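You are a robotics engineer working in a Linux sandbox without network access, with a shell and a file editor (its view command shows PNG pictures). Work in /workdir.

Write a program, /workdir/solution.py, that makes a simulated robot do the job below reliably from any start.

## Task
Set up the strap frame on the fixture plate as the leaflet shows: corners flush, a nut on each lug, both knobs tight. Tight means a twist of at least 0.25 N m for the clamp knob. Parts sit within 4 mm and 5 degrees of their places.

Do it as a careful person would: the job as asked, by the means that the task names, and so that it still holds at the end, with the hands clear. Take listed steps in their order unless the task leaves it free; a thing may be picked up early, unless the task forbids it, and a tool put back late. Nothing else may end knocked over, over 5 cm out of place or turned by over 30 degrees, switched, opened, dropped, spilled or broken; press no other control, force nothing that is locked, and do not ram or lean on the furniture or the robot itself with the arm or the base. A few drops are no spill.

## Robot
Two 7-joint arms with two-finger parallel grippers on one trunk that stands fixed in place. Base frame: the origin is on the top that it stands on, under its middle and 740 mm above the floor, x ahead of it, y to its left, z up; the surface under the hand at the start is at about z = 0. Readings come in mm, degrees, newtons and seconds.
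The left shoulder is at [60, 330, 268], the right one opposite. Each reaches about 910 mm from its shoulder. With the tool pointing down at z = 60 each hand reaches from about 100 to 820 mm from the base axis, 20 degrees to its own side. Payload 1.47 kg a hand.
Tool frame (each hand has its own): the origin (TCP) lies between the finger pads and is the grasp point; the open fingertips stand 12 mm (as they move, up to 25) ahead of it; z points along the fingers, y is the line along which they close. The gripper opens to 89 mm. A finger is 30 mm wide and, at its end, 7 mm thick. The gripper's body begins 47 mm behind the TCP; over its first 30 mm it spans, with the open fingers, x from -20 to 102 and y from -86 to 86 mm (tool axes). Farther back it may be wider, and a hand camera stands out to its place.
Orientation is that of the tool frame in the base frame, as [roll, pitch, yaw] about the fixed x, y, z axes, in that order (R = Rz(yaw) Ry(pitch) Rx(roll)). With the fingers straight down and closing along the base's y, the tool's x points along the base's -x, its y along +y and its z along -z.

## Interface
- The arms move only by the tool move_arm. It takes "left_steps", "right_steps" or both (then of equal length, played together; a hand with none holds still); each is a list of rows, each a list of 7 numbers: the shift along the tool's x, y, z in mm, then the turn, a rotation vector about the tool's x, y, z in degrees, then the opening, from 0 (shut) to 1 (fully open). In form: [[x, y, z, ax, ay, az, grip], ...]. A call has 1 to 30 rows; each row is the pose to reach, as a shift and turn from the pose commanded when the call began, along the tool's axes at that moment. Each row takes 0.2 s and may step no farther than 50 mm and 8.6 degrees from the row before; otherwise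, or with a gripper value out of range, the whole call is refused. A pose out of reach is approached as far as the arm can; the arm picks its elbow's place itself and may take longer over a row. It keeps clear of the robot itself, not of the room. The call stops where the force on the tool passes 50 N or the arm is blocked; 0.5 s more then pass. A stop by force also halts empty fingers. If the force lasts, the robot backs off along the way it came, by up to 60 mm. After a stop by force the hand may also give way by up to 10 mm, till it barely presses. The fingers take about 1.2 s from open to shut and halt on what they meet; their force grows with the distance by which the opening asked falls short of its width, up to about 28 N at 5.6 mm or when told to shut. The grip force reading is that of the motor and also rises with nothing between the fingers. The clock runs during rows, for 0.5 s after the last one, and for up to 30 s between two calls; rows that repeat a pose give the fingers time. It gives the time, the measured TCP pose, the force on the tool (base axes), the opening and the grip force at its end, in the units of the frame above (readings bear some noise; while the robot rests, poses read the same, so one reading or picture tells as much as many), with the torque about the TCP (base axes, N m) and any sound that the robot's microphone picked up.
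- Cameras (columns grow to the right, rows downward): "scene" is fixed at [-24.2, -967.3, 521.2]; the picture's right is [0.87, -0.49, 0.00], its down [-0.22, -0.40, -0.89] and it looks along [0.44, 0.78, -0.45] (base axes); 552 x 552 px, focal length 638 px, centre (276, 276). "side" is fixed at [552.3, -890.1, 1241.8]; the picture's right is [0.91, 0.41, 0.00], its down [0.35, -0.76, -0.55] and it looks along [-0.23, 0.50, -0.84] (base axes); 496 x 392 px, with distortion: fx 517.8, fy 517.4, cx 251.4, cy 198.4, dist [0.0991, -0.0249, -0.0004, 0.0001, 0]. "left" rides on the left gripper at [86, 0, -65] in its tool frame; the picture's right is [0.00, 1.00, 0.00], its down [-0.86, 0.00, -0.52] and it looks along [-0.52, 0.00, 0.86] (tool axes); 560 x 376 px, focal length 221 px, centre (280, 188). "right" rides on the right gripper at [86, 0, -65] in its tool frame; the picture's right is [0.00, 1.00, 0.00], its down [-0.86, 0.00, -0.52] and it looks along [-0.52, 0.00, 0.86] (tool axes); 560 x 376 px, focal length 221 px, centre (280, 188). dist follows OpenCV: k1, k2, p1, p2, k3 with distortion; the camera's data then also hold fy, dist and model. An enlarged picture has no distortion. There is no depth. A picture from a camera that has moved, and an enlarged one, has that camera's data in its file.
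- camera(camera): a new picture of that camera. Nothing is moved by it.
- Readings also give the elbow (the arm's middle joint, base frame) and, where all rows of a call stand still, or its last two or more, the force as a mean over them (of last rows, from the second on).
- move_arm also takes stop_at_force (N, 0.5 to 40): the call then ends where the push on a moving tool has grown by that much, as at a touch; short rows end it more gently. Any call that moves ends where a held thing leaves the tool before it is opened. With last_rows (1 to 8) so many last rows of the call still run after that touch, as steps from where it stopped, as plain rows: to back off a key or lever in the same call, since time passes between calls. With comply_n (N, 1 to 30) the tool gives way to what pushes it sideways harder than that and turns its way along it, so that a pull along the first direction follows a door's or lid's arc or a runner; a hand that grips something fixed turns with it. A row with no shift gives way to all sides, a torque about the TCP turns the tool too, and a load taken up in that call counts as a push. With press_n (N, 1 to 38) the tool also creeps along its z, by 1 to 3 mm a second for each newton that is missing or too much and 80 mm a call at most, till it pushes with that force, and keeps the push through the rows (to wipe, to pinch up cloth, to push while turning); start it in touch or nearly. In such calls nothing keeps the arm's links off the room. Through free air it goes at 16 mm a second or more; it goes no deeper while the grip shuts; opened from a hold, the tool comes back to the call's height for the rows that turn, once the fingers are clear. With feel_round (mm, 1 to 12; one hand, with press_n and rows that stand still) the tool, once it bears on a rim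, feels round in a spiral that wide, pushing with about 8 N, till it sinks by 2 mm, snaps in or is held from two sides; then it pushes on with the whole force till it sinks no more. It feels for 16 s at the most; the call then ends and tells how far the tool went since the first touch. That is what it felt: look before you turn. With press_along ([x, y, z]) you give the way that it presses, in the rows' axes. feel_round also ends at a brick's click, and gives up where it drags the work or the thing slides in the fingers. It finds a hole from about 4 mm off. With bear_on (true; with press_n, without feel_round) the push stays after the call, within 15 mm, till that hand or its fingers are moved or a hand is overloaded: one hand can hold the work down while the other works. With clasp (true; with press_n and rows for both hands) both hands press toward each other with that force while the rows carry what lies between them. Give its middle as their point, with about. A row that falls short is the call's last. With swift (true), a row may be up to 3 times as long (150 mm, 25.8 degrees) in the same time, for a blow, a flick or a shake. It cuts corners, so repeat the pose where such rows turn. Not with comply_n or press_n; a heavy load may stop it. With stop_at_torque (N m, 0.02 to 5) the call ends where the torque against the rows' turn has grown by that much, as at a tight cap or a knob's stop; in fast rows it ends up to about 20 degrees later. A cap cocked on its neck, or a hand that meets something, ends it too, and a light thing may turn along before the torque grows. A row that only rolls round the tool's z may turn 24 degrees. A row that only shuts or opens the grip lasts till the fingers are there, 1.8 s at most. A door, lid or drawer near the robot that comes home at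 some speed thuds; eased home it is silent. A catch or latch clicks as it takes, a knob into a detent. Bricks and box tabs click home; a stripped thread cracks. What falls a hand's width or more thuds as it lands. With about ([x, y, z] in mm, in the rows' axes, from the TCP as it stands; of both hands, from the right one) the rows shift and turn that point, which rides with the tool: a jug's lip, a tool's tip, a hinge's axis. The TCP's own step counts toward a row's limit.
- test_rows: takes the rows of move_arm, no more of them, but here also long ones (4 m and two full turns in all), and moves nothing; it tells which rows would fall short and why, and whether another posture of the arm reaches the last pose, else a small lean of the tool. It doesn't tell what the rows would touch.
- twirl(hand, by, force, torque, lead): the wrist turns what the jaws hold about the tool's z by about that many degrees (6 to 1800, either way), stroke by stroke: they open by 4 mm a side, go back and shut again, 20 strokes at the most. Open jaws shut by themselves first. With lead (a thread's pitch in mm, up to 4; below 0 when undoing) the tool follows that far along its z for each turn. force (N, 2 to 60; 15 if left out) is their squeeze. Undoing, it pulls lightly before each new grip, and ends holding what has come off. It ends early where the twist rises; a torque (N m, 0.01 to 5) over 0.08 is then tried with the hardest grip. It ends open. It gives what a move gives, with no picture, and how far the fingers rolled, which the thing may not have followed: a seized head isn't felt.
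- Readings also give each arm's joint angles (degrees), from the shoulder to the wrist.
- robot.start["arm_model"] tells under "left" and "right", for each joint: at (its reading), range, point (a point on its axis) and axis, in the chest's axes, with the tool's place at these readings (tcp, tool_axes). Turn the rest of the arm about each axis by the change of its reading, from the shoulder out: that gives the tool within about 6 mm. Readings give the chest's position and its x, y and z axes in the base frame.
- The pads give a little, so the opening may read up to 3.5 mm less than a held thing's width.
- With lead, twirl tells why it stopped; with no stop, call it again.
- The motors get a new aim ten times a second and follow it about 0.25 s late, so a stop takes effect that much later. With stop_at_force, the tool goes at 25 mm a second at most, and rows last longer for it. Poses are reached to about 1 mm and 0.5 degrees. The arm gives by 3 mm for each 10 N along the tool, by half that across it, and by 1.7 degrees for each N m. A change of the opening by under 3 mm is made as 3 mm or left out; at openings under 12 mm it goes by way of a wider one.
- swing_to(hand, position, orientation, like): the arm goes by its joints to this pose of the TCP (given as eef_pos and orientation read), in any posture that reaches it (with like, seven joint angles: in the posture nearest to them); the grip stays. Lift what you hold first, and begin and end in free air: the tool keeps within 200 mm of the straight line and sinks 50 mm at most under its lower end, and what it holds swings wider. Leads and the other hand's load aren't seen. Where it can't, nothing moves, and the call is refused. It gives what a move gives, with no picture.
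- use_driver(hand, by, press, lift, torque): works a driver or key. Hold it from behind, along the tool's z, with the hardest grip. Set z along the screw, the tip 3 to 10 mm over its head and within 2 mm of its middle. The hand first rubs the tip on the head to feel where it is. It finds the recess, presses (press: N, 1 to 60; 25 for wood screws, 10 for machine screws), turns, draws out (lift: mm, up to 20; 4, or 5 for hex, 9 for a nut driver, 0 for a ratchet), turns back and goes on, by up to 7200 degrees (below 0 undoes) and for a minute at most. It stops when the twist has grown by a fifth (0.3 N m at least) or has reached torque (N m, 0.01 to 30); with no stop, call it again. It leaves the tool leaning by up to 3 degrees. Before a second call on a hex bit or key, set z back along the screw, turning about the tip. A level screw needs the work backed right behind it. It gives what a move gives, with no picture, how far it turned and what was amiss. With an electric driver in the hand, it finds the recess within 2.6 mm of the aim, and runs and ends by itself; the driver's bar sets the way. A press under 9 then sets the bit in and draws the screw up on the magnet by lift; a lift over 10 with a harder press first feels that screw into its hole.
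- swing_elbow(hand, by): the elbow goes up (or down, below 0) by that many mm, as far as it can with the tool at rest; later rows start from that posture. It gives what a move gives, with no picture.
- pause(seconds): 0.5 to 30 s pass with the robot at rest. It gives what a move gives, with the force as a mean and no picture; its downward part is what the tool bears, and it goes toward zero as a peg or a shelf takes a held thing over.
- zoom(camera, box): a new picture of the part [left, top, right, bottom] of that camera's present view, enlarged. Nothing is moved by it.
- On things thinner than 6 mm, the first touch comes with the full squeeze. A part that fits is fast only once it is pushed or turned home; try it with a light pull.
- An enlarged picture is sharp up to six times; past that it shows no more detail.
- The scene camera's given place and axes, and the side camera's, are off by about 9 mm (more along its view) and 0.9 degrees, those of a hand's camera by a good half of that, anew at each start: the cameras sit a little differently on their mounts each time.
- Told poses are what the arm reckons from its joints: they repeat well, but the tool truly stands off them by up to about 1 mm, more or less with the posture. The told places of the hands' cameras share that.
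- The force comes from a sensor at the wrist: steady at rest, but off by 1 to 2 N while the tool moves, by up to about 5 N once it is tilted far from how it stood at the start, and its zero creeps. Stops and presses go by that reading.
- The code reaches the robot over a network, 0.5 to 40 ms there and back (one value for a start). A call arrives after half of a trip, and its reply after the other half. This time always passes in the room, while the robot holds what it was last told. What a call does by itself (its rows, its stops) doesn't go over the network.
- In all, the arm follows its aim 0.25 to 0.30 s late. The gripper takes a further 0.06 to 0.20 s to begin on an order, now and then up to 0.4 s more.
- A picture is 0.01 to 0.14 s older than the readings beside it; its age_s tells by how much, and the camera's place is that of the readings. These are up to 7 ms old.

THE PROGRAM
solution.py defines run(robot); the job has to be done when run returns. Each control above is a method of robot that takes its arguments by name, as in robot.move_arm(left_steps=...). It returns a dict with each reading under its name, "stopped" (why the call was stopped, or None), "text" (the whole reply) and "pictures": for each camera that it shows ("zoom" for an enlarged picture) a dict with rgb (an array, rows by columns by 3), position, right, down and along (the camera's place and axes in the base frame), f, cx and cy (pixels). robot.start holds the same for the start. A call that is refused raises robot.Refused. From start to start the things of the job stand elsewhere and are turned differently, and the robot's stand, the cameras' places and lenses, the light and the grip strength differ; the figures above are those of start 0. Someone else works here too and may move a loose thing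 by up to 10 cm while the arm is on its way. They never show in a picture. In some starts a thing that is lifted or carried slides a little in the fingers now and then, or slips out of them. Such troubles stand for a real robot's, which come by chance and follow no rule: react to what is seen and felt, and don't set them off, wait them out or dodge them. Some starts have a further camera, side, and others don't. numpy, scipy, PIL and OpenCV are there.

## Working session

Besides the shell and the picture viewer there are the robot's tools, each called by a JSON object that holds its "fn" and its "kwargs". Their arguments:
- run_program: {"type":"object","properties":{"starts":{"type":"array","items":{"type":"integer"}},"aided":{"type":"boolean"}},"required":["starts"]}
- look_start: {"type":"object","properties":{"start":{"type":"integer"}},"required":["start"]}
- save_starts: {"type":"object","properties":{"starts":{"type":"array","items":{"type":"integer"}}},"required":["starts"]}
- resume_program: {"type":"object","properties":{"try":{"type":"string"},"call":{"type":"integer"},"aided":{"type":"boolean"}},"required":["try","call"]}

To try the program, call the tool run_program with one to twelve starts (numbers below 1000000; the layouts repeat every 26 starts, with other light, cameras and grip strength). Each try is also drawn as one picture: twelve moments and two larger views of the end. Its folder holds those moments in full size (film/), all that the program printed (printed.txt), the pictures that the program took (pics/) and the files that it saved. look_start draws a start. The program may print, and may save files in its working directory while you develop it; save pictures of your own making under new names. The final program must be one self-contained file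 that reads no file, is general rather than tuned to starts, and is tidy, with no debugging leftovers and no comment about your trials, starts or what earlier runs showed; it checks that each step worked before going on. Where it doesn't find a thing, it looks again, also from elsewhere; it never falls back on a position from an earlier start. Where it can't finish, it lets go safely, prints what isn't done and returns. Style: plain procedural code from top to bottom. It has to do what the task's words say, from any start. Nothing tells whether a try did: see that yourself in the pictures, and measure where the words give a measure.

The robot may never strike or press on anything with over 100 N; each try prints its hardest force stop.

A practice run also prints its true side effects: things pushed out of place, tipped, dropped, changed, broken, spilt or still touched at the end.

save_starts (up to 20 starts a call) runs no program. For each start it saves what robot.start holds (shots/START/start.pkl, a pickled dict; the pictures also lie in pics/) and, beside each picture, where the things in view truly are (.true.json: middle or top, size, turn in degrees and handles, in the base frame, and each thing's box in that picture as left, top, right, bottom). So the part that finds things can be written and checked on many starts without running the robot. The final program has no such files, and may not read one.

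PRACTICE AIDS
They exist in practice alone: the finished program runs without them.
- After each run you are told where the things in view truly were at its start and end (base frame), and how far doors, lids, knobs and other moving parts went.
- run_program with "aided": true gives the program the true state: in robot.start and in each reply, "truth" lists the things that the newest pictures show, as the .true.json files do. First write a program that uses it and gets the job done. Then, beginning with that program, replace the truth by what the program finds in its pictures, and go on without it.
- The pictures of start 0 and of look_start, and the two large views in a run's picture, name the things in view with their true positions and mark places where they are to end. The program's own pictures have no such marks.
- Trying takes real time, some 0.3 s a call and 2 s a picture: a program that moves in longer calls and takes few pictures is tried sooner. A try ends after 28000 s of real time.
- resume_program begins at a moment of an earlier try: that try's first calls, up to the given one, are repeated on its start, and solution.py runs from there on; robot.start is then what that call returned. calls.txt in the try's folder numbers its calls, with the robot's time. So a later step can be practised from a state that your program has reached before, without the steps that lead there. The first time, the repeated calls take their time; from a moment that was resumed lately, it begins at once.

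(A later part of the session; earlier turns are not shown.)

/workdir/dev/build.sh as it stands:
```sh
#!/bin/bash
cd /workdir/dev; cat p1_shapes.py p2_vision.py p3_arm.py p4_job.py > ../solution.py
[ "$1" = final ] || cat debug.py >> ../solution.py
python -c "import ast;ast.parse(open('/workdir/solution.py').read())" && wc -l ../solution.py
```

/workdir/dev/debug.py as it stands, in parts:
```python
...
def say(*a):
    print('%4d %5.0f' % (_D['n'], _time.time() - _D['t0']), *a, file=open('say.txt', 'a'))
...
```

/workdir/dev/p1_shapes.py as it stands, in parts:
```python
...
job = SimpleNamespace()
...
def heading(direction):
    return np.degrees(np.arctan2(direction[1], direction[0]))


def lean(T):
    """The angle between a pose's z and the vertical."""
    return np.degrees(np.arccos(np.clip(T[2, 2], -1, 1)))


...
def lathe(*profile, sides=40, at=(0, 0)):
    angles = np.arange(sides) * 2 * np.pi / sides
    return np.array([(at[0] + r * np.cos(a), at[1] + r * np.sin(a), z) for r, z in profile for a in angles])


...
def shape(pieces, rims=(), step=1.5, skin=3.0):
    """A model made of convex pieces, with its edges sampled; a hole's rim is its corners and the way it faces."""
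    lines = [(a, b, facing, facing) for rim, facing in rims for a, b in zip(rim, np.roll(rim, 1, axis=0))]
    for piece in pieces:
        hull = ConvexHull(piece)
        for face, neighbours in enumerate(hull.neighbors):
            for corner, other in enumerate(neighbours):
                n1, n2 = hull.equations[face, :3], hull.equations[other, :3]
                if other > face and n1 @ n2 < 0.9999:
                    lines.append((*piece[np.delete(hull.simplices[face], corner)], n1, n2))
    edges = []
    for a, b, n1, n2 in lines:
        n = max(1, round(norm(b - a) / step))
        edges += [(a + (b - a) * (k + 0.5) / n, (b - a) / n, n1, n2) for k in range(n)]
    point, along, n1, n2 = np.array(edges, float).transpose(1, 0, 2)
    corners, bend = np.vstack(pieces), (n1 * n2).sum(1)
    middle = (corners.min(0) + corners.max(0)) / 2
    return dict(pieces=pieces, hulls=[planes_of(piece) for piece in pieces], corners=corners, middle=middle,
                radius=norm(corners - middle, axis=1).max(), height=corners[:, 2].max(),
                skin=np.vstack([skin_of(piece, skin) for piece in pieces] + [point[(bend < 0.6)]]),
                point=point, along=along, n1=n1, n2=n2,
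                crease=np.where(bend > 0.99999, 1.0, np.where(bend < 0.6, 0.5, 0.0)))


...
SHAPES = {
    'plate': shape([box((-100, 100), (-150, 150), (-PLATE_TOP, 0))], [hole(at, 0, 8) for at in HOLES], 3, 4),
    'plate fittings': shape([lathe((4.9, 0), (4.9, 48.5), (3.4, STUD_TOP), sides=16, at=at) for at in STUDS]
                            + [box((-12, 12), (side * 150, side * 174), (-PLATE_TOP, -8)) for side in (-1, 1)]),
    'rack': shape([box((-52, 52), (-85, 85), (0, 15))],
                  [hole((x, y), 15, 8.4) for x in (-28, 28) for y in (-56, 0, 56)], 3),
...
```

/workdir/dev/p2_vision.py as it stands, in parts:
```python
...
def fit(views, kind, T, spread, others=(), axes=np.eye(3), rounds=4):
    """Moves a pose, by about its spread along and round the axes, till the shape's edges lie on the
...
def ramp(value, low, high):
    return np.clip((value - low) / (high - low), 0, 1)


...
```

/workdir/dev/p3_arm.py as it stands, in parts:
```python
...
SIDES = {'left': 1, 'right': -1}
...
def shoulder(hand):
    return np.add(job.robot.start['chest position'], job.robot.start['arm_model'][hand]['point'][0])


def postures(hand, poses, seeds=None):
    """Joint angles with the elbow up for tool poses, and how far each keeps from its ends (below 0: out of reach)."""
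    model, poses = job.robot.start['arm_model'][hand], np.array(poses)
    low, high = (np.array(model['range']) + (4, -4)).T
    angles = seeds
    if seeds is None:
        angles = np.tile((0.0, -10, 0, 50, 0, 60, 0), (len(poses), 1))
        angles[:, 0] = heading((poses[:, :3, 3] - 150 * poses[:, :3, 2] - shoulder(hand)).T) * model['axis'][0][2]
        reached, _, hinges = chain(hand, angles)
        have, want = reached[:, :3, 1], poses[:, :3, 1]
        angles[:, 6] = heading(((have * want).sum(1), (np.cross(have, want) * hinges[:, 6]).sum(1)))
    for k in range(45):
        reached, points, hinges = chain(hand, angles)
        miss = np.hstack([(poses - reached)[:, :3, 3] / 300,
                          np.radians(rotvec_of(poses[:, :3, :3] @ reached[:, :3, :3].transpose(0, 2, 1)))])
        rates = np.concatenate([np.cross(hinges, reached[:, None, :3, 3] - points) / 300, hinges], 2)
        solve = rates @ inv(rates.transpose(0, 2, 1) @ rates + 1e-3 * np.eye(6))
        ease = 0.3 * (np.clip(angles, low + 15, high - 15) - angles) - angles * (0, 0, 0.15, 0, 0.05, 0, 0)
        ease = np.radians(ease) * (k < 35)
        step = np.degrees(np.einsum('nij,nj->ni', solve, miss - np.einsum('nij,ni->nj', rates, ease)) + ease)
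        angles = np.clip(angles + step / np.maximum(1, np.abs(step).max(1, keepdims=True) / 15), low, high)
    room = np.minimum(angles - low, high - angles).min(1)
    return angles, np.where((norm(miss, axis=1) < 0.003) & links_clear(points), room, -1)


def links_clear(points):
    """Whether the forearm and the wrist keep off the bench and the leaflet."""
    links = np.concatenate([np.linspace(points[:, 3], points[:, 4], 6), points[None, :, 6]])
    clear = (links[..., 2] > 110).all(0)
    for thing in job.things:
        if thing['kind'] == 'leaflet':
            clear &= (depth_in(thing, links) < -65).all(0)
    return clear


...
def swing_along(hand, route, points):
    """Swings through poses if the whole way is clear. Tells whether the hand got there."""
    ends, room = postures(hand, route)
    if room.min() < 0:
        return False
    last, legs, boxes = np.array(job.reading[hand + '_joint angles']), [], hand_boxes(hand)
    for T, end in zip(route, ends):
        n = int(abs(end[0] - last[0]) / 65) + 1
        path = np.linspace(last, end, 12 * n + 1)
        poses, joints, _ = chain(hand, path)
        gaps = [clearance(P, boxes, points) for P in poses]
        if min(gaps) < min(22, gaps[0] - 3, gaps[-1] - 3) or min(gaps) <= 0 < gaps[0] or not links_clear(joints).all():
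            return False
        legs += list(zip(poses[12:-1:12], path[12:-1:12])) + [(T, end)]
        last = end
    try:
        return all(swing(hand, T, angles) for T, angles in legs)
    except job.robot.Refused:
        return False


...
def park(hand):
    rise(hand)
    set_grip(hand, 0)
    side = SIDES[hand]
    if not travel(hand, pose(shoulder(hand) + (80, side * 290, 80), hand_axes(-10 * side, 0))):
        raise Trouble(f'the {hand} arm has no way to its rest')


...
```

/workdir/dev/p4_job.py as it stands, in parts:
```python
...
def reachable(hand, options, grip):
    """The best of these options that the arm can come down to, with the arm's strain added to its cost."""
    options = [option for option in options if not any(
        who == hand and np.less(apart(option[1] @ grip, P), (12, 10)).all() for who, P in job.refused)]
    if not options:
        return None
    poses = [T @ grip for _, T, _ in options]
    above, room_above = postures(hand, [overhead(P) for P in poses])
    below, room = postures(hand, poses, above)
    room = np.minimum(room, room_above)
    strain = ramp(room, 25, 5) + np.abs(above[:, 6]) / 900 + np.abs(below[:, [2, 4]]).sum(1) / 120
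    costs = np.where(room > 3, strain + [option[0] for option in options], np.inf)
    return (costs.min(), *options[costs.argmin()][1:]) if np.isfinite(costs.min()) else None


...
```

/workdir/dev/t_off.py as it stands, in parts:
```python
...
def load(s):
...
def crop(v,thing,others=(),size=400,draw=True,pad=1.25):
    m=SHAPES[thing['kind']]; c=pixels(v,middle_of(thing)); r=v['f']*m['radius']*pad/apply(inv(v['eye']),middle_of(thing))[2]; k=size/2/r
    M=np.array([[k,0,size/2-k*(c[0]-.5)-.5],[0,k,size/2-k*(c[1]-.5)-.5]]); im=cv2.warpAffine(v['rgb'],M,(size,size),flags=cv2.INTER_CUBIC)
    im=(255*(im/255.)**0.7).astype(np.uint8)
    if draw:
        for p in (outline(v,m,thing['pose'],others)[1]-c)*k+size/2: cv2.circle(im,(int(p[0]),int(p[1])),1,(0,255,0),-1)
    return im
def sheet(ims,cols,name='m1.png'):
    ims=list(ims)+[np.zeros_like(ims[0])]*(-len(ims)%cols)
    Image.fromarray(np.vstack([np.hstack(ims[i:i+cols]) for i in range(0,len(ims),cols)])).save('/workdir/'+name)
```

```bash
cd /workdir; wc -l dev/p*.py; grep -v "^ *[0-9]* *[0-9]*       " runs/011_start2/say.txt | cut -c1-900 | head -20; grep -A12 STEP runs/011_start2/say.txt | cut -c1-220 | head -14
```

```text
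  219 dev/p1_shapes.py
  392 dev/p2_vision.py
  298 dev/p3_arm.py
  474 dev/p4_job.py
 1383 total
  50    34 calibrate 8 [330.8 -119.7 18.0|y-0.0 L0.0] [ 0.9 -1.4  6.9] 1
 101    73 calibrate 8 [331.7 -118.8 18.5|y-0.0 L0.0] [4.1 2.7 1.4] 2
 101   123 stock 3 rack 0.88 [291.2 -418.3 0.0|y-180.0 L0.0]; rail 0.49 [411.0 -434.9 0.0|y0.3 L0.0]; bar 0.91 [161.0 36.3 0.0|y72.9 L0.0]; bar 0.89 [478.6 83.9 0.0|y5.1 L0.0]; knob 0.94 [550.0 -617.4 0.0|y58.7 L0.0]; knob 0.80 [600.0 -421.4 0.0|y9.1 L0.0]; long tube 0.51 [323.8 361.8 -0.0|y-182.4 L0.0]; long tube 0.49 [364.6 169.3 4.6|y-194.3 L11.0]; stop pin 0.94 [217.7 -358.4 0.0|y6.6 L0.0]; stop pin 0.94 [104.7 -515.8 -0.0|y-0.6 L0.0]; stop pin 0.87 [184.3 -168.1 0.0|y-3.9 L0.0]; stop pin 0.86 [357.1 -592.5 0.0|y0.6 L0.0]; locating pin 0.72 [531.2 -221.1 0.0|y-4.1 L0.0]; locating pin 0.71 [141.3 -215.7 0.0|y-7.2 L0.0]; lug 0.76 [411.2 -350.3 15.0|y-180.1 L0.0]; lug 0.70 [411.0 -412.5 15.0|y0.2 L0.0]; short tube 0.78 [506.7 -35.9 -0.0|y-266.8 L0.0]; short tube 0.57 [492.5 237.5 0.0|y62.9 L0.0]; washer 0.86 [411.3 -470.1 15.0|y0.3 L0.0]; washer 0.81 [411.3 -520.0 15.0|y-0.5 L0.0]; nut 
 101   123 STEP stop pin [75. 75.] 4
 101   124 plan stop pin [217.7 -358.4 0.0|y6.6 L0.0] -> [406.3 -44.3 6.2|y-0.0 L0.0] left cost 0.6 pick [217.7 -358.4 42.2|y-263.4 L0.0] place [406.3 -44.3 48.5|y-225.0 L0.0] open 39/39
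 111   148    REFUSED swing_to it found no way there; nothing moved
 112   148    REFUSED swing_to it found no way there; nothing moved
 115   150    REFUSED swing_to it found no way there; nothing moved
 118   152    REFUSED swing_to it found no way there; nothing moved
 121   155    REFUSED swing_to it found no way there; nothing moved
 124   157    REFUSED swing_to it found no way there; nothing moved
 129   160    REFUSED swing_to it found no way there; nothing moved
 129   160    NO ROUTE left [217.7 -358.4 150.0|y-263.4 L0.0]
 129   160 TROUBLE the left arm does not reach there
 129   161 plan stop pin [217.7 -358.4 0.0|y6.6 L0.0] -> [406.3 -44.3 6.2|y-0.0 L0.0] left cost 0.4 pick [217.7 -358.4 42.2|y-248.4 L0.0] place [406.3 -44.3 48.5|y-225.0 L0.0] open 39/39
 130   162    REFUSED swing_to it found no way there; nothing moved
 131   163    REFUSED swing_to it found no way there; nothing moved
 134   165    REFUSED swing_to it found no way there; nothing moved
 137   166    REFUSED swing_to it found no way there; nothing moved
 140   168    REFUSED swing_to it found no way there; nothing moved
 101   123 STEP stop pin [75. 75.] 4
 101   124 plan stop pin [217.7 -358.4 0.0|y6.6 L0.0] -> [406.3 -44.3 6.2|y-0.0 L0.0] left cost 0.6 pick [217.7 -358.4 42.2|y-263.4 L0.0] place [406.3 -44.3 48.5|y-225.0 L0.0] open 39/39
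 102   138       move_ r [ 337.1 -122.3  148.8] F [-0.5  0.1  0.1] w 0.0 21.0 t126   
 103   140       swing r [ 383.7 -437.8  249.2] F [-0.3 -0.1  0.1] w 0.0 21.1 t130   
 105   143       swing r [ 140.1 -619.8  348.7] F [-0.4  0.1  0. ] w 0.0 20.2 t134   
 107   146       swing l [484.  516.  362.2] F [ 0.1  0.1 -0.3] w 0.0 22.1 t137   
 109   147       swing l [606.4  53.  290.2] F [ 0.2 -0.1  0.5] w 0.0 22.3 t140   
 111   148    REFUSED swing_to it found no way there; nothing moved
 112   148    REFUSED swing_to it found no way there; nothing moved
 113   149       swing l [559.8  77.9 290.2] F [0.4 0.1 0.2] w 0.0 22.2 t142   
 115   150    REFUSED swing_to it found no way there; nothing moved
 116   151       swing l [559.9  77.8 290.6] F [ 0.1 -0.3  0.4] w 0.0 22.1 t144   
 118   152    REFUSED swing_to it found no way there; nothing moved
```

```bash
cd /workdir; python - <<'E'
p=open('dev/p3_arm.py').read()
p=p.replace("& links_clear(points), room","& links_clear(hand, points), room").replace("not links_clear(joints).all()","not links_clear(hand, joints).all()")
p=p.replace('''def links_clear(points):
    """Whether the forearm and the wrist keep off the bench and the leaflet."""
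    links = np.concatenate([np.linspace(points[:, 3], points[:, 4], 6), points[None, :, 6]])
    clear = (links[..., 2] > 110).all(0)
''','''def links_clear(hand, points):
    """Whether the forearm and the wrist keep off the bench, the other arm and the leaflet."""
    links = np.concatenate([np.linspace(points[:, 3], points[:, 4], 6), points[None, :, 6]])
    other, = SIDES.keys() - {hand}
    clear = ((links[..., 2] > 110) & (norm(links[..., :2] - shoulder(other)[:2], axis=2) > 210)).all(0)
''')
p=p.replace("(80, side * 290, 80)","(60, side * 370, 80)")
open('dev/p3_arm.py','w').write(p)
p=open('dev/p4_job.py').read()
p=p.replace("""    strain = ramp(room, 25, 5) + np.abs(above[:, 6]) / 900 + np.abs(below[:, [2, 4]]).sum(1) / 120
""","""    stretch = ramp(norm(poses[0][:2, 3] - shoulder(hand)[:2]), 450, 750)
    strain = ramp(room, 25, 5) + stretch + np.abs(above[:, 6]) / 900 + np.abs(below[:, [2, 4]]).sum(1) / 120
""")
open('dev/p4_job.py','w').write(p)
E
dev/build.sh
cat > dev/t_lib.py <<'E'
import sys,pickle,time,os,json,glob
exec(''.join(open('/workdir/dev/'+f).read() for f in('p1_shapes.py','p2_vision.py','p3_arm.py','p4_job.py')))
from PIL import Image
np.set_printoptions(suppress=True,linewidth=170,precision=2)
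exec('def crop'+open('/workdir/dev/t_off.py').read().split('def crop')[1])
def rundir(r): return sorted(glob.glob(f'/workdir/runs/{r}*'))[-1] if not os.path.isdir(f'/workdir/runs/{r}') else f'/workdir/runs/{r}'
def get(r,k):
    f=sorted(glob.glob(rundir(r)+'/d/'+('%03d_*'%k if isinstance(k,int) else '*'+k+'*')))[0]; d=pickle.load(open(f,'rb'))
    if 'job' in d: job.__dict__.update(d['job'])
    if 'things' in d: job.__dict__.update(d)
    if 'tint' in d: job.table_tint=d['tint']
    if 'start' in d: job.robot=SimpleNamespace(start=d['start'])
    return d
def P_(T): return '[%.1f %.1f %.1f|y%.1f L%.1f]' % (*T[:3, 3], heading(T[:, 1]) - 90, lean(T))
E
cat > dev/fits.py <<'E'
# fits.py RUN k1 k2 ... : draws saved fits
exec(open('/workdir/dev/t_lib.py').read())
ims=[]; ks=sys.argv[2:]; size=300 if len(ks)>8 else 420
for k in ks:
    r,k=(k.split(':') if ':' in k else (sys.argv[1],k)); d=get(r,int(k)); im=crop(d['views'][0],dict(kind=d['kind'],pose=d['T']),d['others'],size=size,pad=1.5 if SHAPES[d['kind']]['radius']<50 else 1.15)
    cv2.putText(im,'%s %.2f'%(k,d['share']),(4,16),0,.55,(255,255,0),1); ims.append(im)
sheet(ims,5 if len(ks)>8 else 4)
E
cat > dev/log.sh <<'E'
#!/bin/bash
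# log.sh RUN : events only
grep -v -E "^ *[0-9]+ +[0-9]+ {6,}(move_|swing)" /workdir/runs/$1/say.txt | cut -c1-${2:-200}
E
chmod +x dev/log.sh
```

```text
1453 ../solution.py
```

{"fn": "run_program", "kwargs": {"starts": [2]}}

```text
start 2: the program ran to its end; ended at 3409 s after 3204 calls; force stops 0; side effects: none; picture: runs/012_start2/film.png
truly, at the start (base frame, mm): stop pin middle [217.0, -360.0, 21.0], turned 127.0 degrees; stop pin middle [104.0, -518.0, 21.0], turned 0.0 degrees; stop pin middle [357.0, -595.0, 21.0], turned 90.0 degrees; stop pin middle [184.0, -169.0, 21.0], turned -10.0 degrees; locating pin middle [141.0, -217.0, 24.0], turned -128.0 degrees; strap lug middle [411.0, -352.0, 18.0], turned -90.0 degrees; weld nut middle [533.0, -534.0, 5.0], turned -142.0 degrees; long frame tube middle [324.0, 361.0, 13.0], turned -2.0 degrees; short frame tube middle [493.0, 237.0, 13.0], turned -27.0 degrees; clamp bar middle [479.0, 83.0, 5.0], turned -85.0 degrees; thick washer middle [411.0, -472.0, 18.0], turned -90.0 degrees; locating pin middle [530.0, -223.0, 24.0], turned -178.0 degrees; strap lug middle [411.0, -414.0, 18.0], turned -90.0 degrees; weld nut middle [485.0, -211.0, 5.0], turned 123.0 degrees; long frame tube middle [346.0, 166.0, 13.0], turned -14.0 degrees; short frame tube middle [506.0, -37.0, 13.0], turned -177.0 degrees
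truly, at the end (base frame, mm): stop pin middle [406.0, -45.0, 27.0], turned 175.0 degrees; stop pin middle [406.0, -195.0, 27.0], turned 98.0 degrees; stop pin middle [256.0, -195.0, 27.0], turned 121.0 degrees; stop pin middle [256.0, -45.0, 27.0], turned 12.0 degrees; locating pin middle [356.0, 5.0, 28.0], turned -147.0 degrees; strap lug middle [356.0, 4.0, 21.0], turned 90.0 degrees; weld nut middle [533.0, -534.0, 5.0], turned -142.0 degrees; long frame tube middle [381.0, -122.0, 31.0], turned -90.0 degrees; short frame tube middle [332.0, -211.0, 31.0], turned -92.0 degrees; clamp bar middle [479.0, 83.0, 5.0], turned -85.0 degrees; thick washer middle [411.0, -472.0, 18.0], turned -90.0 degrees; locating pin middle [306.0, -245.0, 28.0], turned 123.0 degrees; strap lug middle [305.0, -246.0, 22.0], turned 85.0 degrees; weld nut middle [485.0, -211.0, 5.0], turned 123.0 degrees; long frame tube middle [281.0, -120.0, 31.0], turned -90.0 degrees; short frame tube middle [330.0, -30.0, 31.0], turned -90.0 degrees
Trying again: the stop pin does not go into its place.
Trying again: the stop pin does not go into its place.
Trying again: the stop pin does not go into its place.
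Trying again: the lug does not go into its place.
Trying again: the lug does not go into its place.
Trying again: the lug does not go into its place.
Trying again: the lug does not go into its place.
Trying again: no lug is to be found.
Trying again: no lug is to be found.
Trying again: no lug is to be found.
Trying again: no lug is to be found.
Trying again: no lug is to be found.
Trying again: no lug is to be found.
Trying again: no lug is to be found.
Trying again: no lug is to be found.
Stopped: no lug is to be found. Not fitted: lug, nut, nut, bar, bar, washer, washer, knob, knob.
```

```bash
cd /workdir; sed -n '/STEP/,$p' runs/012_start2/say.txt | cut -c1-260 | head -62; tail -1 runs/012_start2/say.txt
```

```text
 101   118 STEP stop pin [75. 75.] 4
 101   145 plan stop pin [217.6 -358.5 0.0|y-4.0 L0.0] -> [406.2 -44.3 6.1|y-0.0 L0.0] right cost 3.7 pick [225.0 -359.0 44.7|y-184.0 L24.0] place [411.5 -39.1 50.7|y-135.0 L24.0] open 39/39
 102   160       swing r [ 251.  -360.6  150.1] F [-0.4  0.2  0.4] w 0.0 20.7 t133   
 105   161       move_ r [ 251.  -360.5  150. ] F [-0.6  0.4  0.4] w 44.9 0.0 t136   
 106   161    fit 5 sight stop pin share 0.76 d [ 0.3 -0.3  0. ] [ 0.  0. 11.]
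 107   162       move_ r [ 225.  -359.1   80.3] F [-0.4  0.2  0.6] w 44.9 0.1 t137   
 108   162    fit 6 sight stop pin share 0.65 d [ 0.3 -0.1  0. ] [0.  0.  0.2]
 109   163       move_ r [ 225.5 -359.2   80.1] F [-0.5  0.2  0.6] w 38.8 0.1 t138   
 110   165       move_ r [ 225.9 -359.2   44.6] F [-0.3  0.4  0.4] w 38.8 0.1 t142 {'stop_at_force': 4}  
 111   166       move_ r [ 225.6 -359.1   44.5] F [-0.6  0.3  0.6] w 24.8 28.0 t143   
 112   167       move_ r [ 251.7 -361.2  150.1] F [-0.6  0.3 -1.4] w 24.8 28.1 t145   
 113   169       swing r [426.5 -24.8 149.6] F [-0.4  0.3 -1.2] w 24.8 27.5 t148   
 116   170    fit 7 plate_here plate share 0.92 d [ 0.  -0.5  0.2] [ 0.1  0.1 -0. ]
 117   171    fit 8 check_hold stop pin share 0.56 d [-0.3  0.3 -0.1] [-0. -0.  0.]
 117   171    fit 9 check_hold stop pin share 0.77 d [0.1 0.1 0.3] [-0.  -5.9 -0. ]
 118   172       move_ r [410.  -40.   68.4] F [-0.5  0.5 -1.1] w 24.8 27.4 t152   
 119   173       move_ r [409.6 -41.1  61.4] F [-0.9 -0.1 -0.2] w 24.8 28.1 t153 {'stop_at_force': 8} stopped in row 6 (right hand): the force on the tool changed by as much as was asked; the commanded pose now lies on the row's line, as far along as the tool 
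 120   176       move_ r [410.4 -40.7  51.5] F [-0.3 -0.2  0.4] w 24.8 27.7 t156 {'press_n': 12, 'feel_round': 4, 'press_along': [0.31564903694710245, 0.0016561002188435897, 0.9488745664240519]} stopped in row 1 (right hand): it sank and bears again, or is hel
 120   176    TEXT ["right joints allow a turn about the tool's z of: [220.0, -210.0]", 'the right tool went since the first touch: [0.2, 0.0, -10.5]', 'stopped in row 1 (right hand): it sank and bears again, or is held from two sides; the commanded pose is no
 121   176       move_ r [410.4 -40.7  51.4] F [-0.5  0.1  0.2] w 38.8 0.0 t157   
 122   177       move_ r [423.5 -28.  149.9] F [-0.4  0.3  0.2] w 38.8 0.0 t159   
 123   177    fit 10 in_place stop pin share 0.87 d [-0.  -0.6 -0. ] [ 0.  0. -1.]
 123   177 STEP stop pin [ 75. -75.] 11
 123   183 plan stop pin [104.6 -515.7 0.0|y6.9 L0.0] -> [406.2 -194.3 6.1|y-0.0 L0.0] right cost 2.4 pick [105.0 -518.7 41.9|y-263.1 L12.0] place [409.0 -193.6 48.0|y-165.0 L12.0] open 39/39
 124   187       swing r [ 381.2 -442.   187.9] F [-0.4  0.3  0.1] w 38.8 0.1 t167   
 126   188       swing r [ 106.6 -531.4  149.4] F [-0.6  0.4  0.3] w 38.8 0.0 t170   
 129   189       move_ r [ 106.9 -531.5  149.5] F [-0.5  0.2  0.3] w 44.9 0.0 t172   
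 130   190    fit 12 sight stop pin share 0.85 d [ 0.5 -0.8  0. ] [0. 0. 3.]
 131   190       move_ r [ 105.9 -518.5   79.8] F [-0.3  0.8 -0.1] w 44.9 0.0 t173   
 132   191    fit 13 sight stop pin share 0.76 d [-0.  -0.4  0. ] [0.  0.  4.3]
 133   192       move_ r [ 106.1 -519.8   79.9] F [-0.5  0.3 -0.1] w 38.8 0.2 t174   
 134   194       move_ r [ 106.2 -519.5   41.8] F [-0.6  0.4  0.1] w 38.8 0.1 t178 {'stop_at_force': 4}  
 135   195       move_ r [ 106.2 -519.5   41.9] F [-0.4  0.6  0.3] w 24.8 28.4 t180   
 136   196       move_ r [ 107.9 -532.4  150.1] F [-0.4  0.2 -1.3] w 24.8 27.6 t181   
 137   199       swing r [ 319.9 -468.6  166.5] F [-0.6  0.3 -1.2] w 24.8 28.0 t184   
 139   201       swing r [ 419.2 -190.9  150. ] F [-0.5  0.3 -1.1] w 24.8 28.1 t187   
 142   202    fit 14 plate_here plate share 0.95 d [-0.1 -0.4  0.3] [0.  0.  0.1]
 143   203    fit 15 check_hold stop pin share 0.68 d [ 0.3 -0.5  0.3] [-0. -0.  0.]
 143   203    fit 16 check_hold stop pin share 0.59 d [ 4.9 -0.  -3.7] [  0.  -11.5   0. ]
 144   205       move_ r [ 408.6 -194.5   65.7] F [-0.5  0.3 -1.1] w 24.8 28.8 t190   
 145   207       move_ r [ 408.5 -193.8   57.6] F [-0.7  0.2 -1. ] w 24.8 27.8 t192 {'stop_at_force': 8} stopped in row 6 (right hand): the force on the tool changed by as much as was asked; the commanded pose now lies on the row's line, as far along as the to
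 146   223       move_ r [ 407.2 -194.7   47.9] F [-1.7 -0.2  6.9] w 24.5 27.7 t210 {'press_n': 12, 'feel_round': 4, 'press_along': [0.21303038627497656, -0.0017052653558372842, 0.9770440863101316]}  
 146   223    TEXT ["right joints allow a turn about the tool's z of: [170.0, -180.0]", 'the right tool went since the first touch: [-1.6, -0.7, -0.4]'] [-0.13, -0.05, 0.01] [16.6, 8.1, 4.2, 139.3, 0.5, 43.3, 3.7]
 147   224       move_ r [ 407.2 -194.8   47.9] F [-0.4  0.5  0.1] w 38.8 0.1 t211   
 148   225       move_ r [ 416.8 -192.3  146.5] F [-0.4  0.5  0. ] w 38.8 0.2 t213   
 149   226    fit 17 in_place stop pin share 0.92 d [-0.1 -0.1  0. ] [0.  0.  0.5]
 149   226 STEP stop pin [-75.  75.] 18
 149   231 plan stop pin [184.3 -168.1 0.0|y-4.6 L0.0] -> [256.2 -44.2 6.1|y-0.0 L0.0] left cost 1.8 pick [183.7 -165.2 41.9|y-259.6 L12.0] place [254.8 -41.7 48.0|y-240.0 L12.0] open 39/39
 150   234       move_ r [ 417.4 -192.   149.8] F [-0.2  0.4  0. ] w 38.8 0.0 t219   
 151   234       move_ r [ 417.4 -192.   149.7] F [-0.4  0.6 -0.1] w 0.0 23.0 t221   
 152   236       swing r [ 401.6 -524.2  248.3] F [-0.3  0.3 -0.1] w 0.0 22.1 t224   
 154   238       swing r [ 121.6 -699.7  347.4] F [-0.4  0.3 -0.2] w 0.0 22.3 t227   
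 156   241       swing l [440.1 535.2 283.7] F [ 0.4 -0.1  0.6] w 0.0 22.2 t231   
 158   243       swing l [491.3 138.5 216.9] F [-0.3  0.   0.5] w 0.0 21.9 t234   
 160   244       swing l [ 182.3 -151.3  150. ] F [-0.8  0.5  0.4] w 0.0 22.0 t237   
 163   246       move_ l [ 181.3 -152.5  149.9] F [-0.8  0.6  0.4] w 45.2 0.1 t241   
 164   247    fit 19 sight stop pin share 0.75 d [-0.7 -1.   0. ] [ 0.   0.  -4.2]
 165   247       move_ l [ 182.7 -166.8   80.1] F [-1.   0.4  0.8] w 45.2 0.1 t242   
 166   248    fit 20 sight stop pin share 0.68 d [ 0.3 -0.2  0. ] [ 0.   0.  -0.9]
 167   248       move_ l [ 183.2 -166.2   80.1] F [-0.7  0.2  0.2] w 39.1 0.2 t243   
 168   250       move_ l [ 183.9 -166.2   42.5] F [-0.9  0.4  0.5] w 39.1 0.0 t247 {'stop_at_force': 4}  
 169   251       move_ l [ 183.8 -166.2   42.5] F [-1.1  0.4  0.6] w 24.8 28.3 t248   
3204  3196 END
```

```bash
cd /workdir; python dev/fits.py 012_start2 5 6 8 9 10 13 15 16; dev/log.sh 012_start2 170 | grep -v -E "TEXT|plate_here|sight" | sed -n '14,75p' | cut -c7-
```

```text
 226 STEP stop pin [-75.  75.] 18
 231 plan stop pin [184.3 -168.1 0.0|y-4.6 L0.0] -> [256.2 -44.2 6.1|y-0.0 L0.0] left cost 1.8 pick [183.7 -165.2 41.9|y-259.6 L12.0] place [254.8 -41.7 48.0|y-240.
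 255    fit 22 check_hold stop pin share 0.67 d [-0.2  0.1 -0.1] [-0.  0. -0.]
 255    fit 23 check_hold stop pin share 0.85 d [ 1.4  0.1 -1.4] [ 0.  -3.5 -0. ]
 258    fit 24 check_hold stop pin share 0.72 d [ 0.  -0.1  0.1] [ 0. -0.  0.]
 259    fit 25 check_hold stop pin share 0.59 d [-3.5  0.1  3.9] [ 0.  14.7 -0. ]
 263    fit 26 in_place stop pin share 0.95 d [-0.2  0.3 -0. ] [ 0.   0.  -0.4]
 263 STEP stop pin [-75. -75.] 27
 269 plan stop pin [356.9 -592.5 -0.0|y4.0 L0.0] -> [256.2 -194.2 6.1|y-0.0 L0.0] right cost 2.3 pick [359.1 -594.4 41.9|y-221.0 L12.0] place [258.3 -192.2 48.0|y-1
 293    fit 31 check_hold stop pin share 0.41 d [ 0.6 -0.2  0.2] [ 0.  0. -0.]
 293    fit 32 check_hold stop pin share 0.90 d [ 2.2  0.1 -1. ] [ 0.  -6.4  0. ]
 298    fit 33 check_hold stop pin share 0.82 d [0.6 0.3 0.2] [-0.  0.  0.]
 298    fit 34 check_hold stop pin share 0.85 d [-0.2 -0.   0.3] [-0.   1.7  0. ]
 302    fit 35 check_hold stop pin share 0.73 d [-0.3  0.  -0.2] [-0.  0.  0.]
 302    fit 36 check_hold stop pin share 0.82 d [ 0.   0.  -0.1] [0.  2.1 0. ]
 306    fit 37 check_hold stop pin share 0.79 d [ 0.1 -0.2  0. ] [-0.  0.  0.]
 307    fit 38 check_hold stop pin share 0.79 d [-0.3 -0.   0.3] [-0.   2.1 -0. ]
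 310 TROUBLE the stop pin does not go into its place
 315    fit 39 check_hold stop pin share 0.82 d [ 0.1  0.4 -0. ] [-0.  0.  0.]
 315    fit 40 check_hold stop pin share 0.85 d [-0.3  0.   0.2] [-0.   1.4  0. ]
 339 find stop pin 4 ['0.89 [506.3 -299.0 0.0|y6.2 L0.0]'] 41
 345 plan stop pin [506.3 -299.0 0.0|y6.2 L0.0] -> [256.2 -194.2 6.1|y-0.0 L0.0] right cost 2.3 pick [503.4 -299.3 41.9|y-173.8 L12.0] place [259.1 -194.2 48.0|y-0.
 360    fit 45 check_hold stop pin share 0.34 d [-0.1 -0.4 -0. ] [-0.  0. -0.]
 360    fit 46 check_hold stop pin share 0.48 d [-3.1  0.1  2.2] [-0.  15.5  0. ]
 363    fit 47 check_hold stop pin share 0.51 d [-0.   0.1  0. ] [ 0. -0.  0.]
 363    fit 48 check_hold stop pin share 0.45 d [-1.3  0.2  0.4] [ 0.  -7.3 -0. ]
 370    fit 49 check_hold stop pin share 0.54 d [-0.3  0.7 -0.1] [-0. -0.  0.]
 370    fit 50 check_hold stop pin share 0.49 d [-1.1  0.2  0.6] [ 0.  -7.1 -0. ]
 373    fit 51 check_hold stop pin share 0.52 d [0.1 0.2 0. ] [-0.  0.  0.]
 373    fit 52 check_hold stop pin share 0.55 d [ 0.2  0.2 -0.5] [ 0.  -5.2 -0. ]
 375 TROUBLE the stop pin does not go into its place
 380    fit 53 check_hold stop pin share 0.47 d [0.8 0.2 0.4] [ 0. -0.  0.]
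 380    fit 54 check_hold stop pin share 0.83 d [ 3.  -0.  -3.1] [  0.  -14.8   0. ]
 401 find stop pin 4 ['0.90 [504.9 -299.8 0.0|y-5.5 L0.0]'] 55
 407 plan stop pin [504.9 -299.8 0.0|y-5.5 L0.0] -> [256.2 -194.2 6.1|y-0.0 L0.0] right cost 2.3 pick [502.0 -300.3 41.9|y-170.5 L12.0] place [259.1 -194.2 48.0|y-0
 423    fit 59 check_hold stop pin share 0.37 d [-0.2  0.  -0.1] [-0.  0. -0.]
 423    fit 60 check_hold stop pin share 0.50 d [-3.3  0.2  2.3] [-0.  16.3 -0. ]
 427    fit 61 check_hold stop pin share 0.52 d [ 0.3 -0.3  0.2] [-0. -0.  0.]
 427    fit 62 check_hold stop pin share 0.46 d [-1.2  0.2  0.5] [ 0.  -8.9 -0. ]
 430    fit 63 check_hold stop pin share 0.48 d [ 0.  -0.1  0.1] [-0.  0.  0.]
 430    fit 64 check_hold stop pin share 0.52 d [-0.3  0.2  0.1] [-0.  -3.9 -0. ]
 433    fit 65 check_hold stop pin share 0.51 d [0.1 0.4 0.1] [ 0.  0. -0.]
 433    fit 66 check_hold stop pin share 0.57 d [-3.7  0.2  2.2] [ 0.  -8.2  0. ]
 436 TROUBLE the stop pin does not go into its place
 441    fit 67 check_hold stop pin share 0.57 d [0.6 0.4 0.3] [ 0. -0. -0.]
 441    fit 68 check_hold stop pin share 0.88 d [ 2.8 -0.1 -3.3] [  0.  -17.2   0. ]
 462 find stop pin 4 ['0.88 [504.8 -299.7 0.0|y-2.6 L0.0]'] 69
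 468 plan stop pin [504.8 -299.7 0.0|y-2.6 L0.0] -> [256.2 -194.2 6.1|y-0.0 L0.0] right cost 2.3 pick [501.9 -299.5 41.9|y-182.6 L12.0] place [259.1 -194.2 48.0|y-0
 485    fit 73 check_hold stop pin share 0.37 d [-0.1 -0.6 -0. ] [-0. -0. -0.]
 485    fit 74 check_hold stop pin share 0.38 d [-2.7  0.1  1.5] [-0. 11. -0.]
 492    fit 75 check_hold stop pin share 0.44 d [-0.4  1.3 -0.1] [-0. -0. -0.]
 493    fit 76 check_hold stop pin share 0.68 d [ 0.9  0.2 -2. ] [-0.   5.6 -0. ]
 496    fit 77 check_hold stop pin share 0.79 d [0.  0.3 0. ] [0.1 0.  0. ]
 496    fit 78 check_hold stop pin share 0.81 d [-0.3  0.   0.3] [-0.   0.7 -0. ]
 510    fit 79 in_place stop pin share 0.79 d [-0.2 -0.5  0. ] [ 0.   0.  -0.5]
 510 STEP locating pin [ 25. 125.] 80
 535 plan locating pin [141.2 -215.7 0.0|y-3.7 L0.0] -> [356.3 5.7 4.1|y-0.0 L0.0] right cost 4.2 pick [141.8 -214.8 43.8|y-123.7 L24.0] place [357.1 6.5 47.9|y-135
 558    fit 84 check_hold locating pin share 0.69 d [-0.5 -0.3 -0.1] [ 0.  -0.1 -0. ]
 558    fit 85 check_hold locating pin share 0.89 d [ 2.5 -0.  -2.6] [-0.  -5.9 -0. ]
 562    fit 86 check_hold locating pin share 0.87 d [0.4 0.3 0.1] [-0.  0.  0.]
 562    fit 87 check_hold locating pin share 0.87 d [ 0.4  0.  -0.4] [ 0.  -0.6  0. ]
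 565    fit 88 check_hold locating pin share 0.85 d [0.4 0.1 0.1] [ 0.1  0.  -0. ]
```

View /workdir/m1.png

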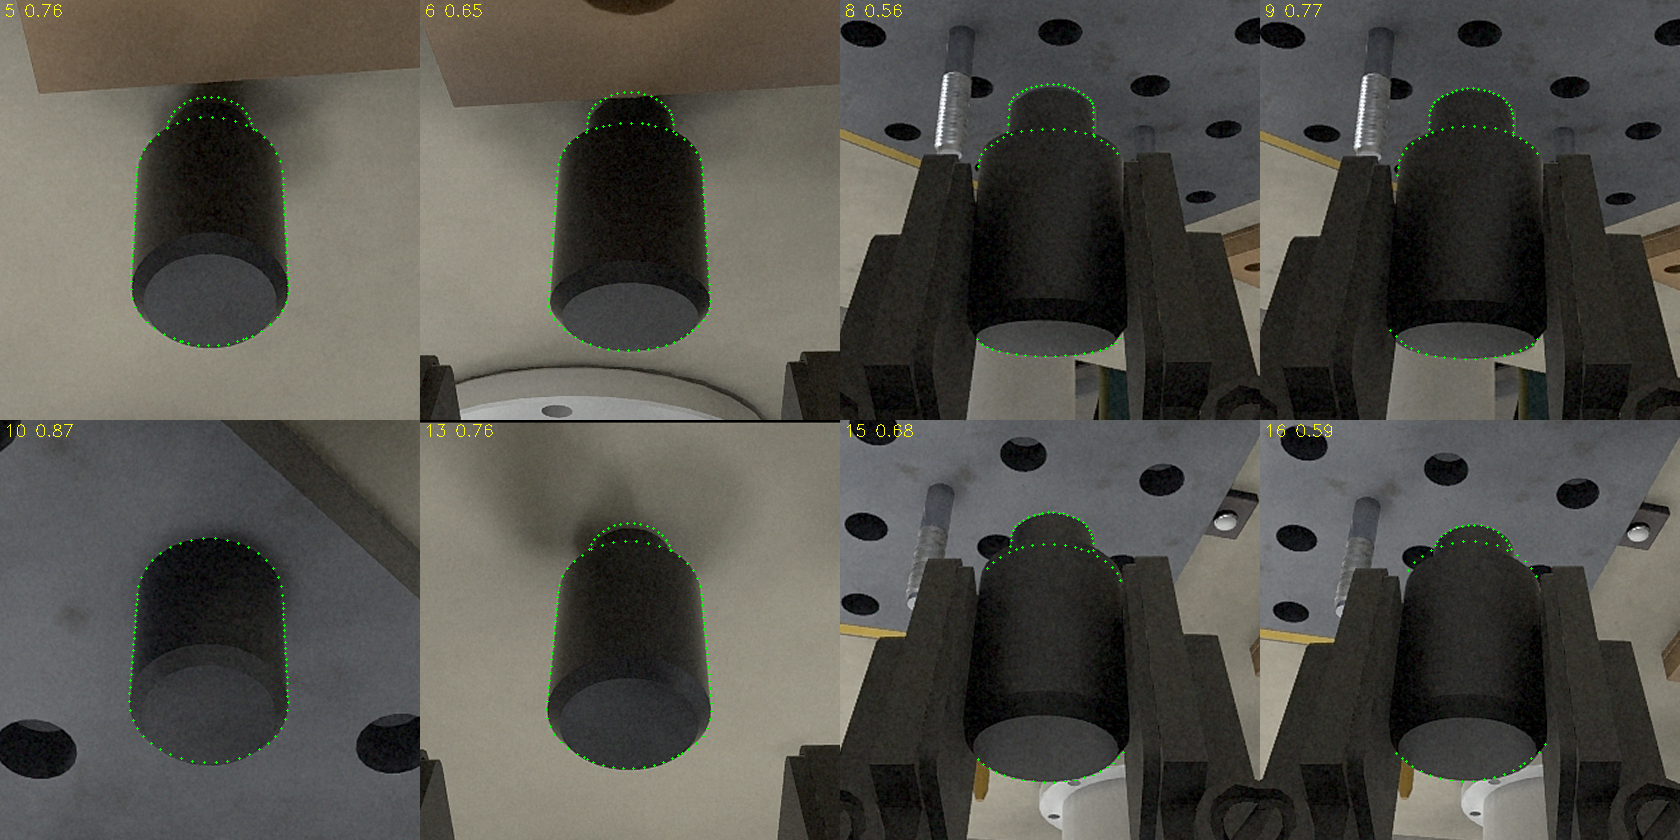

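```bash
cd /workdir; sed -i 's/np.where(bend < 0.6, 0.5, 0.0)/np.where(bend < 0.82, 0.5, 0.0)/; s/point\[(bend < 0.6)\]/point[bend < 0.82]/' dev/p1_shapes.py
cat > dev/t_shape.py <<'E'
exec(open('/workdir/dev/t_lib.py').read())
kind=sys.argv[1]
D=[]
for f in sorted(glob.glob('/workdir/runs/012_start2/d/*')):
    if any(k in f for k in('sight','in_place','check_hold')):
        d=pickle.load(open(f,'rb')); d['k']=int(os.path.basename(f).split('_')[0]); d['hold']='hold' in f
        if d['kind']==kind and not(d['hold'] and not(D and not D[-1]['hold'] and d['k']-D[-1]['k']==2)): D.append(d)
D=D[:16]; print([(d['k'],d['hold']) for d in D])
def mk(p):
    if kind=='stop pin':
        r,c1,c1z,h0,R,c2,c3,c3z,H=p
        SHAPES[kind]=shape([lathe((r-c1,0),(r,c1z),(r,h0)),lathe((R-c2,h0),(R,h0+c2),(R,H-c3z),(R-c3,H))],skin=30)
    else:
        r,c1,c1z,h0,c2,rs,z1,rt,H=p
        SHAPES[kind]=shape([lathe((r-c1,0),(r,c1z),(r,h0-c2),(r-c2,h0)),lathe((rs,h0),(rs,z1),(rt,H))],step=1,skin=30)
    tot=[]
    for d in D:
        d['F'],sh=fit(d['views'],kind,d.get('B',d['T']),(.7,.7,.5,0,0,0),[o for o in d['others'] if o['kind']=='plate'],rounds=1); tot.append(sh)
    return np.mean(tot),tot
p=np.array([7.7,1.5,2,12,12.5,1,2,2,42] if kind=='stop pin' else [7.8,1,1.5,14,.3,4,40,2,48.]); best,tot=mk(p); print(best)
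for st in(.6,.3,.15):
  for rep in range(2):
    for i in range(len(p)):
        for s in(st,-st):
            while True:
                q=p.copy(); q[i]+=s
                if q.min()<0.04: break
                sh,t=mk(q)
                if sh<=best+.0005: break
                best,p,tot=sh,q,t
                for d in D: d['B']=d['F']
  print(round(best,3),p,np.array(tot))
mk(p)
sheet([crop(d['views'][0],dict(kind=kind,pose=d['F']),d['others'],size=400,pad=1.15) for d in D[:4]],4,'m1.png' if kind=='stop pin' else 'm2.png')
E
export OMP_NUM_THREADS=1 OPENBLAS_NUM_THREADS=1; (timeout 550 python dev/t_shape.py "stop pin" > /tmp/a.txt 2>&1 &  timeout 550 python dev/t_shape.py "locating pin" > /tmp/b.txt 2>&1; wait); cat /tmp/a.txt /tmp/b.txt; python -c "
from PIL import Image;import numpy as np
Image.fromarray(np.vstack([np.array(Image.open(f'/workdir/m{k}.png')) for k in(1,2)])).save('/workdir/m1.png')"
```

```text
[(5, False), (6, False), (8, True), (10, False), (12, False), (13, False), (15, True), (17, False), (19, False), (20, False), (22, True), (26, False), (28, False), (29, False), (31, True), (42, False)]
0.7497423613676317
0.836 [ 7.7  5.1  2.  10.8 12.5  1.   2.   2.6 42. ] [0.89 0.88 0.67 0.88 0.89 0.89 0.8  0.84 0.8  0.77 0.76 0.91 0.88 0.89 0.82 0.82]
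0.852 [ 7.7  5.4  1.7 10.8 12.5  1.   2.   2.9 42. ] [0.89 0.89 0.76 0.88 0.88 0.9  0.84 0.86 0.77 0.77 0.79 0.93 0.89 0.91 0.88 0.8 ]
0.854 [ 7.7   5.4   1.55 10.95 12.5   0.85  2.    2.9  42.  ] [0.89 0.9  0.79 0.9  0.88 0.9  0.83 0.85 0.77 0.76 0.79 0.93 0.89 0.91 0.88 0.79]
[(81, False), (82, False), (84, True), (92, False), (94, False), (95, False), (97, True), (99, False)]
0.6861780491346963
0.757 [ 7.8  4.6  1.5 14.   0.3  4.  42.4  2.  48. ] [0.78 0.77 0.83 0.77 0.74 0.76 0.66 0.74]
0.766 [ 7.8  4.6  2.1 14.3  0.3  4.  42.4  2.  48. ] [0.78 0.77 0.86 0.78 0.75 0.76 0.68 0.75]
0.803 [ 7.95  4.75  2.1  14.3   0.15  4.   42.85  2.   48.15] [0.78 0.78 0.88 0.84 0.79 0.79 0.72 0.82]
```

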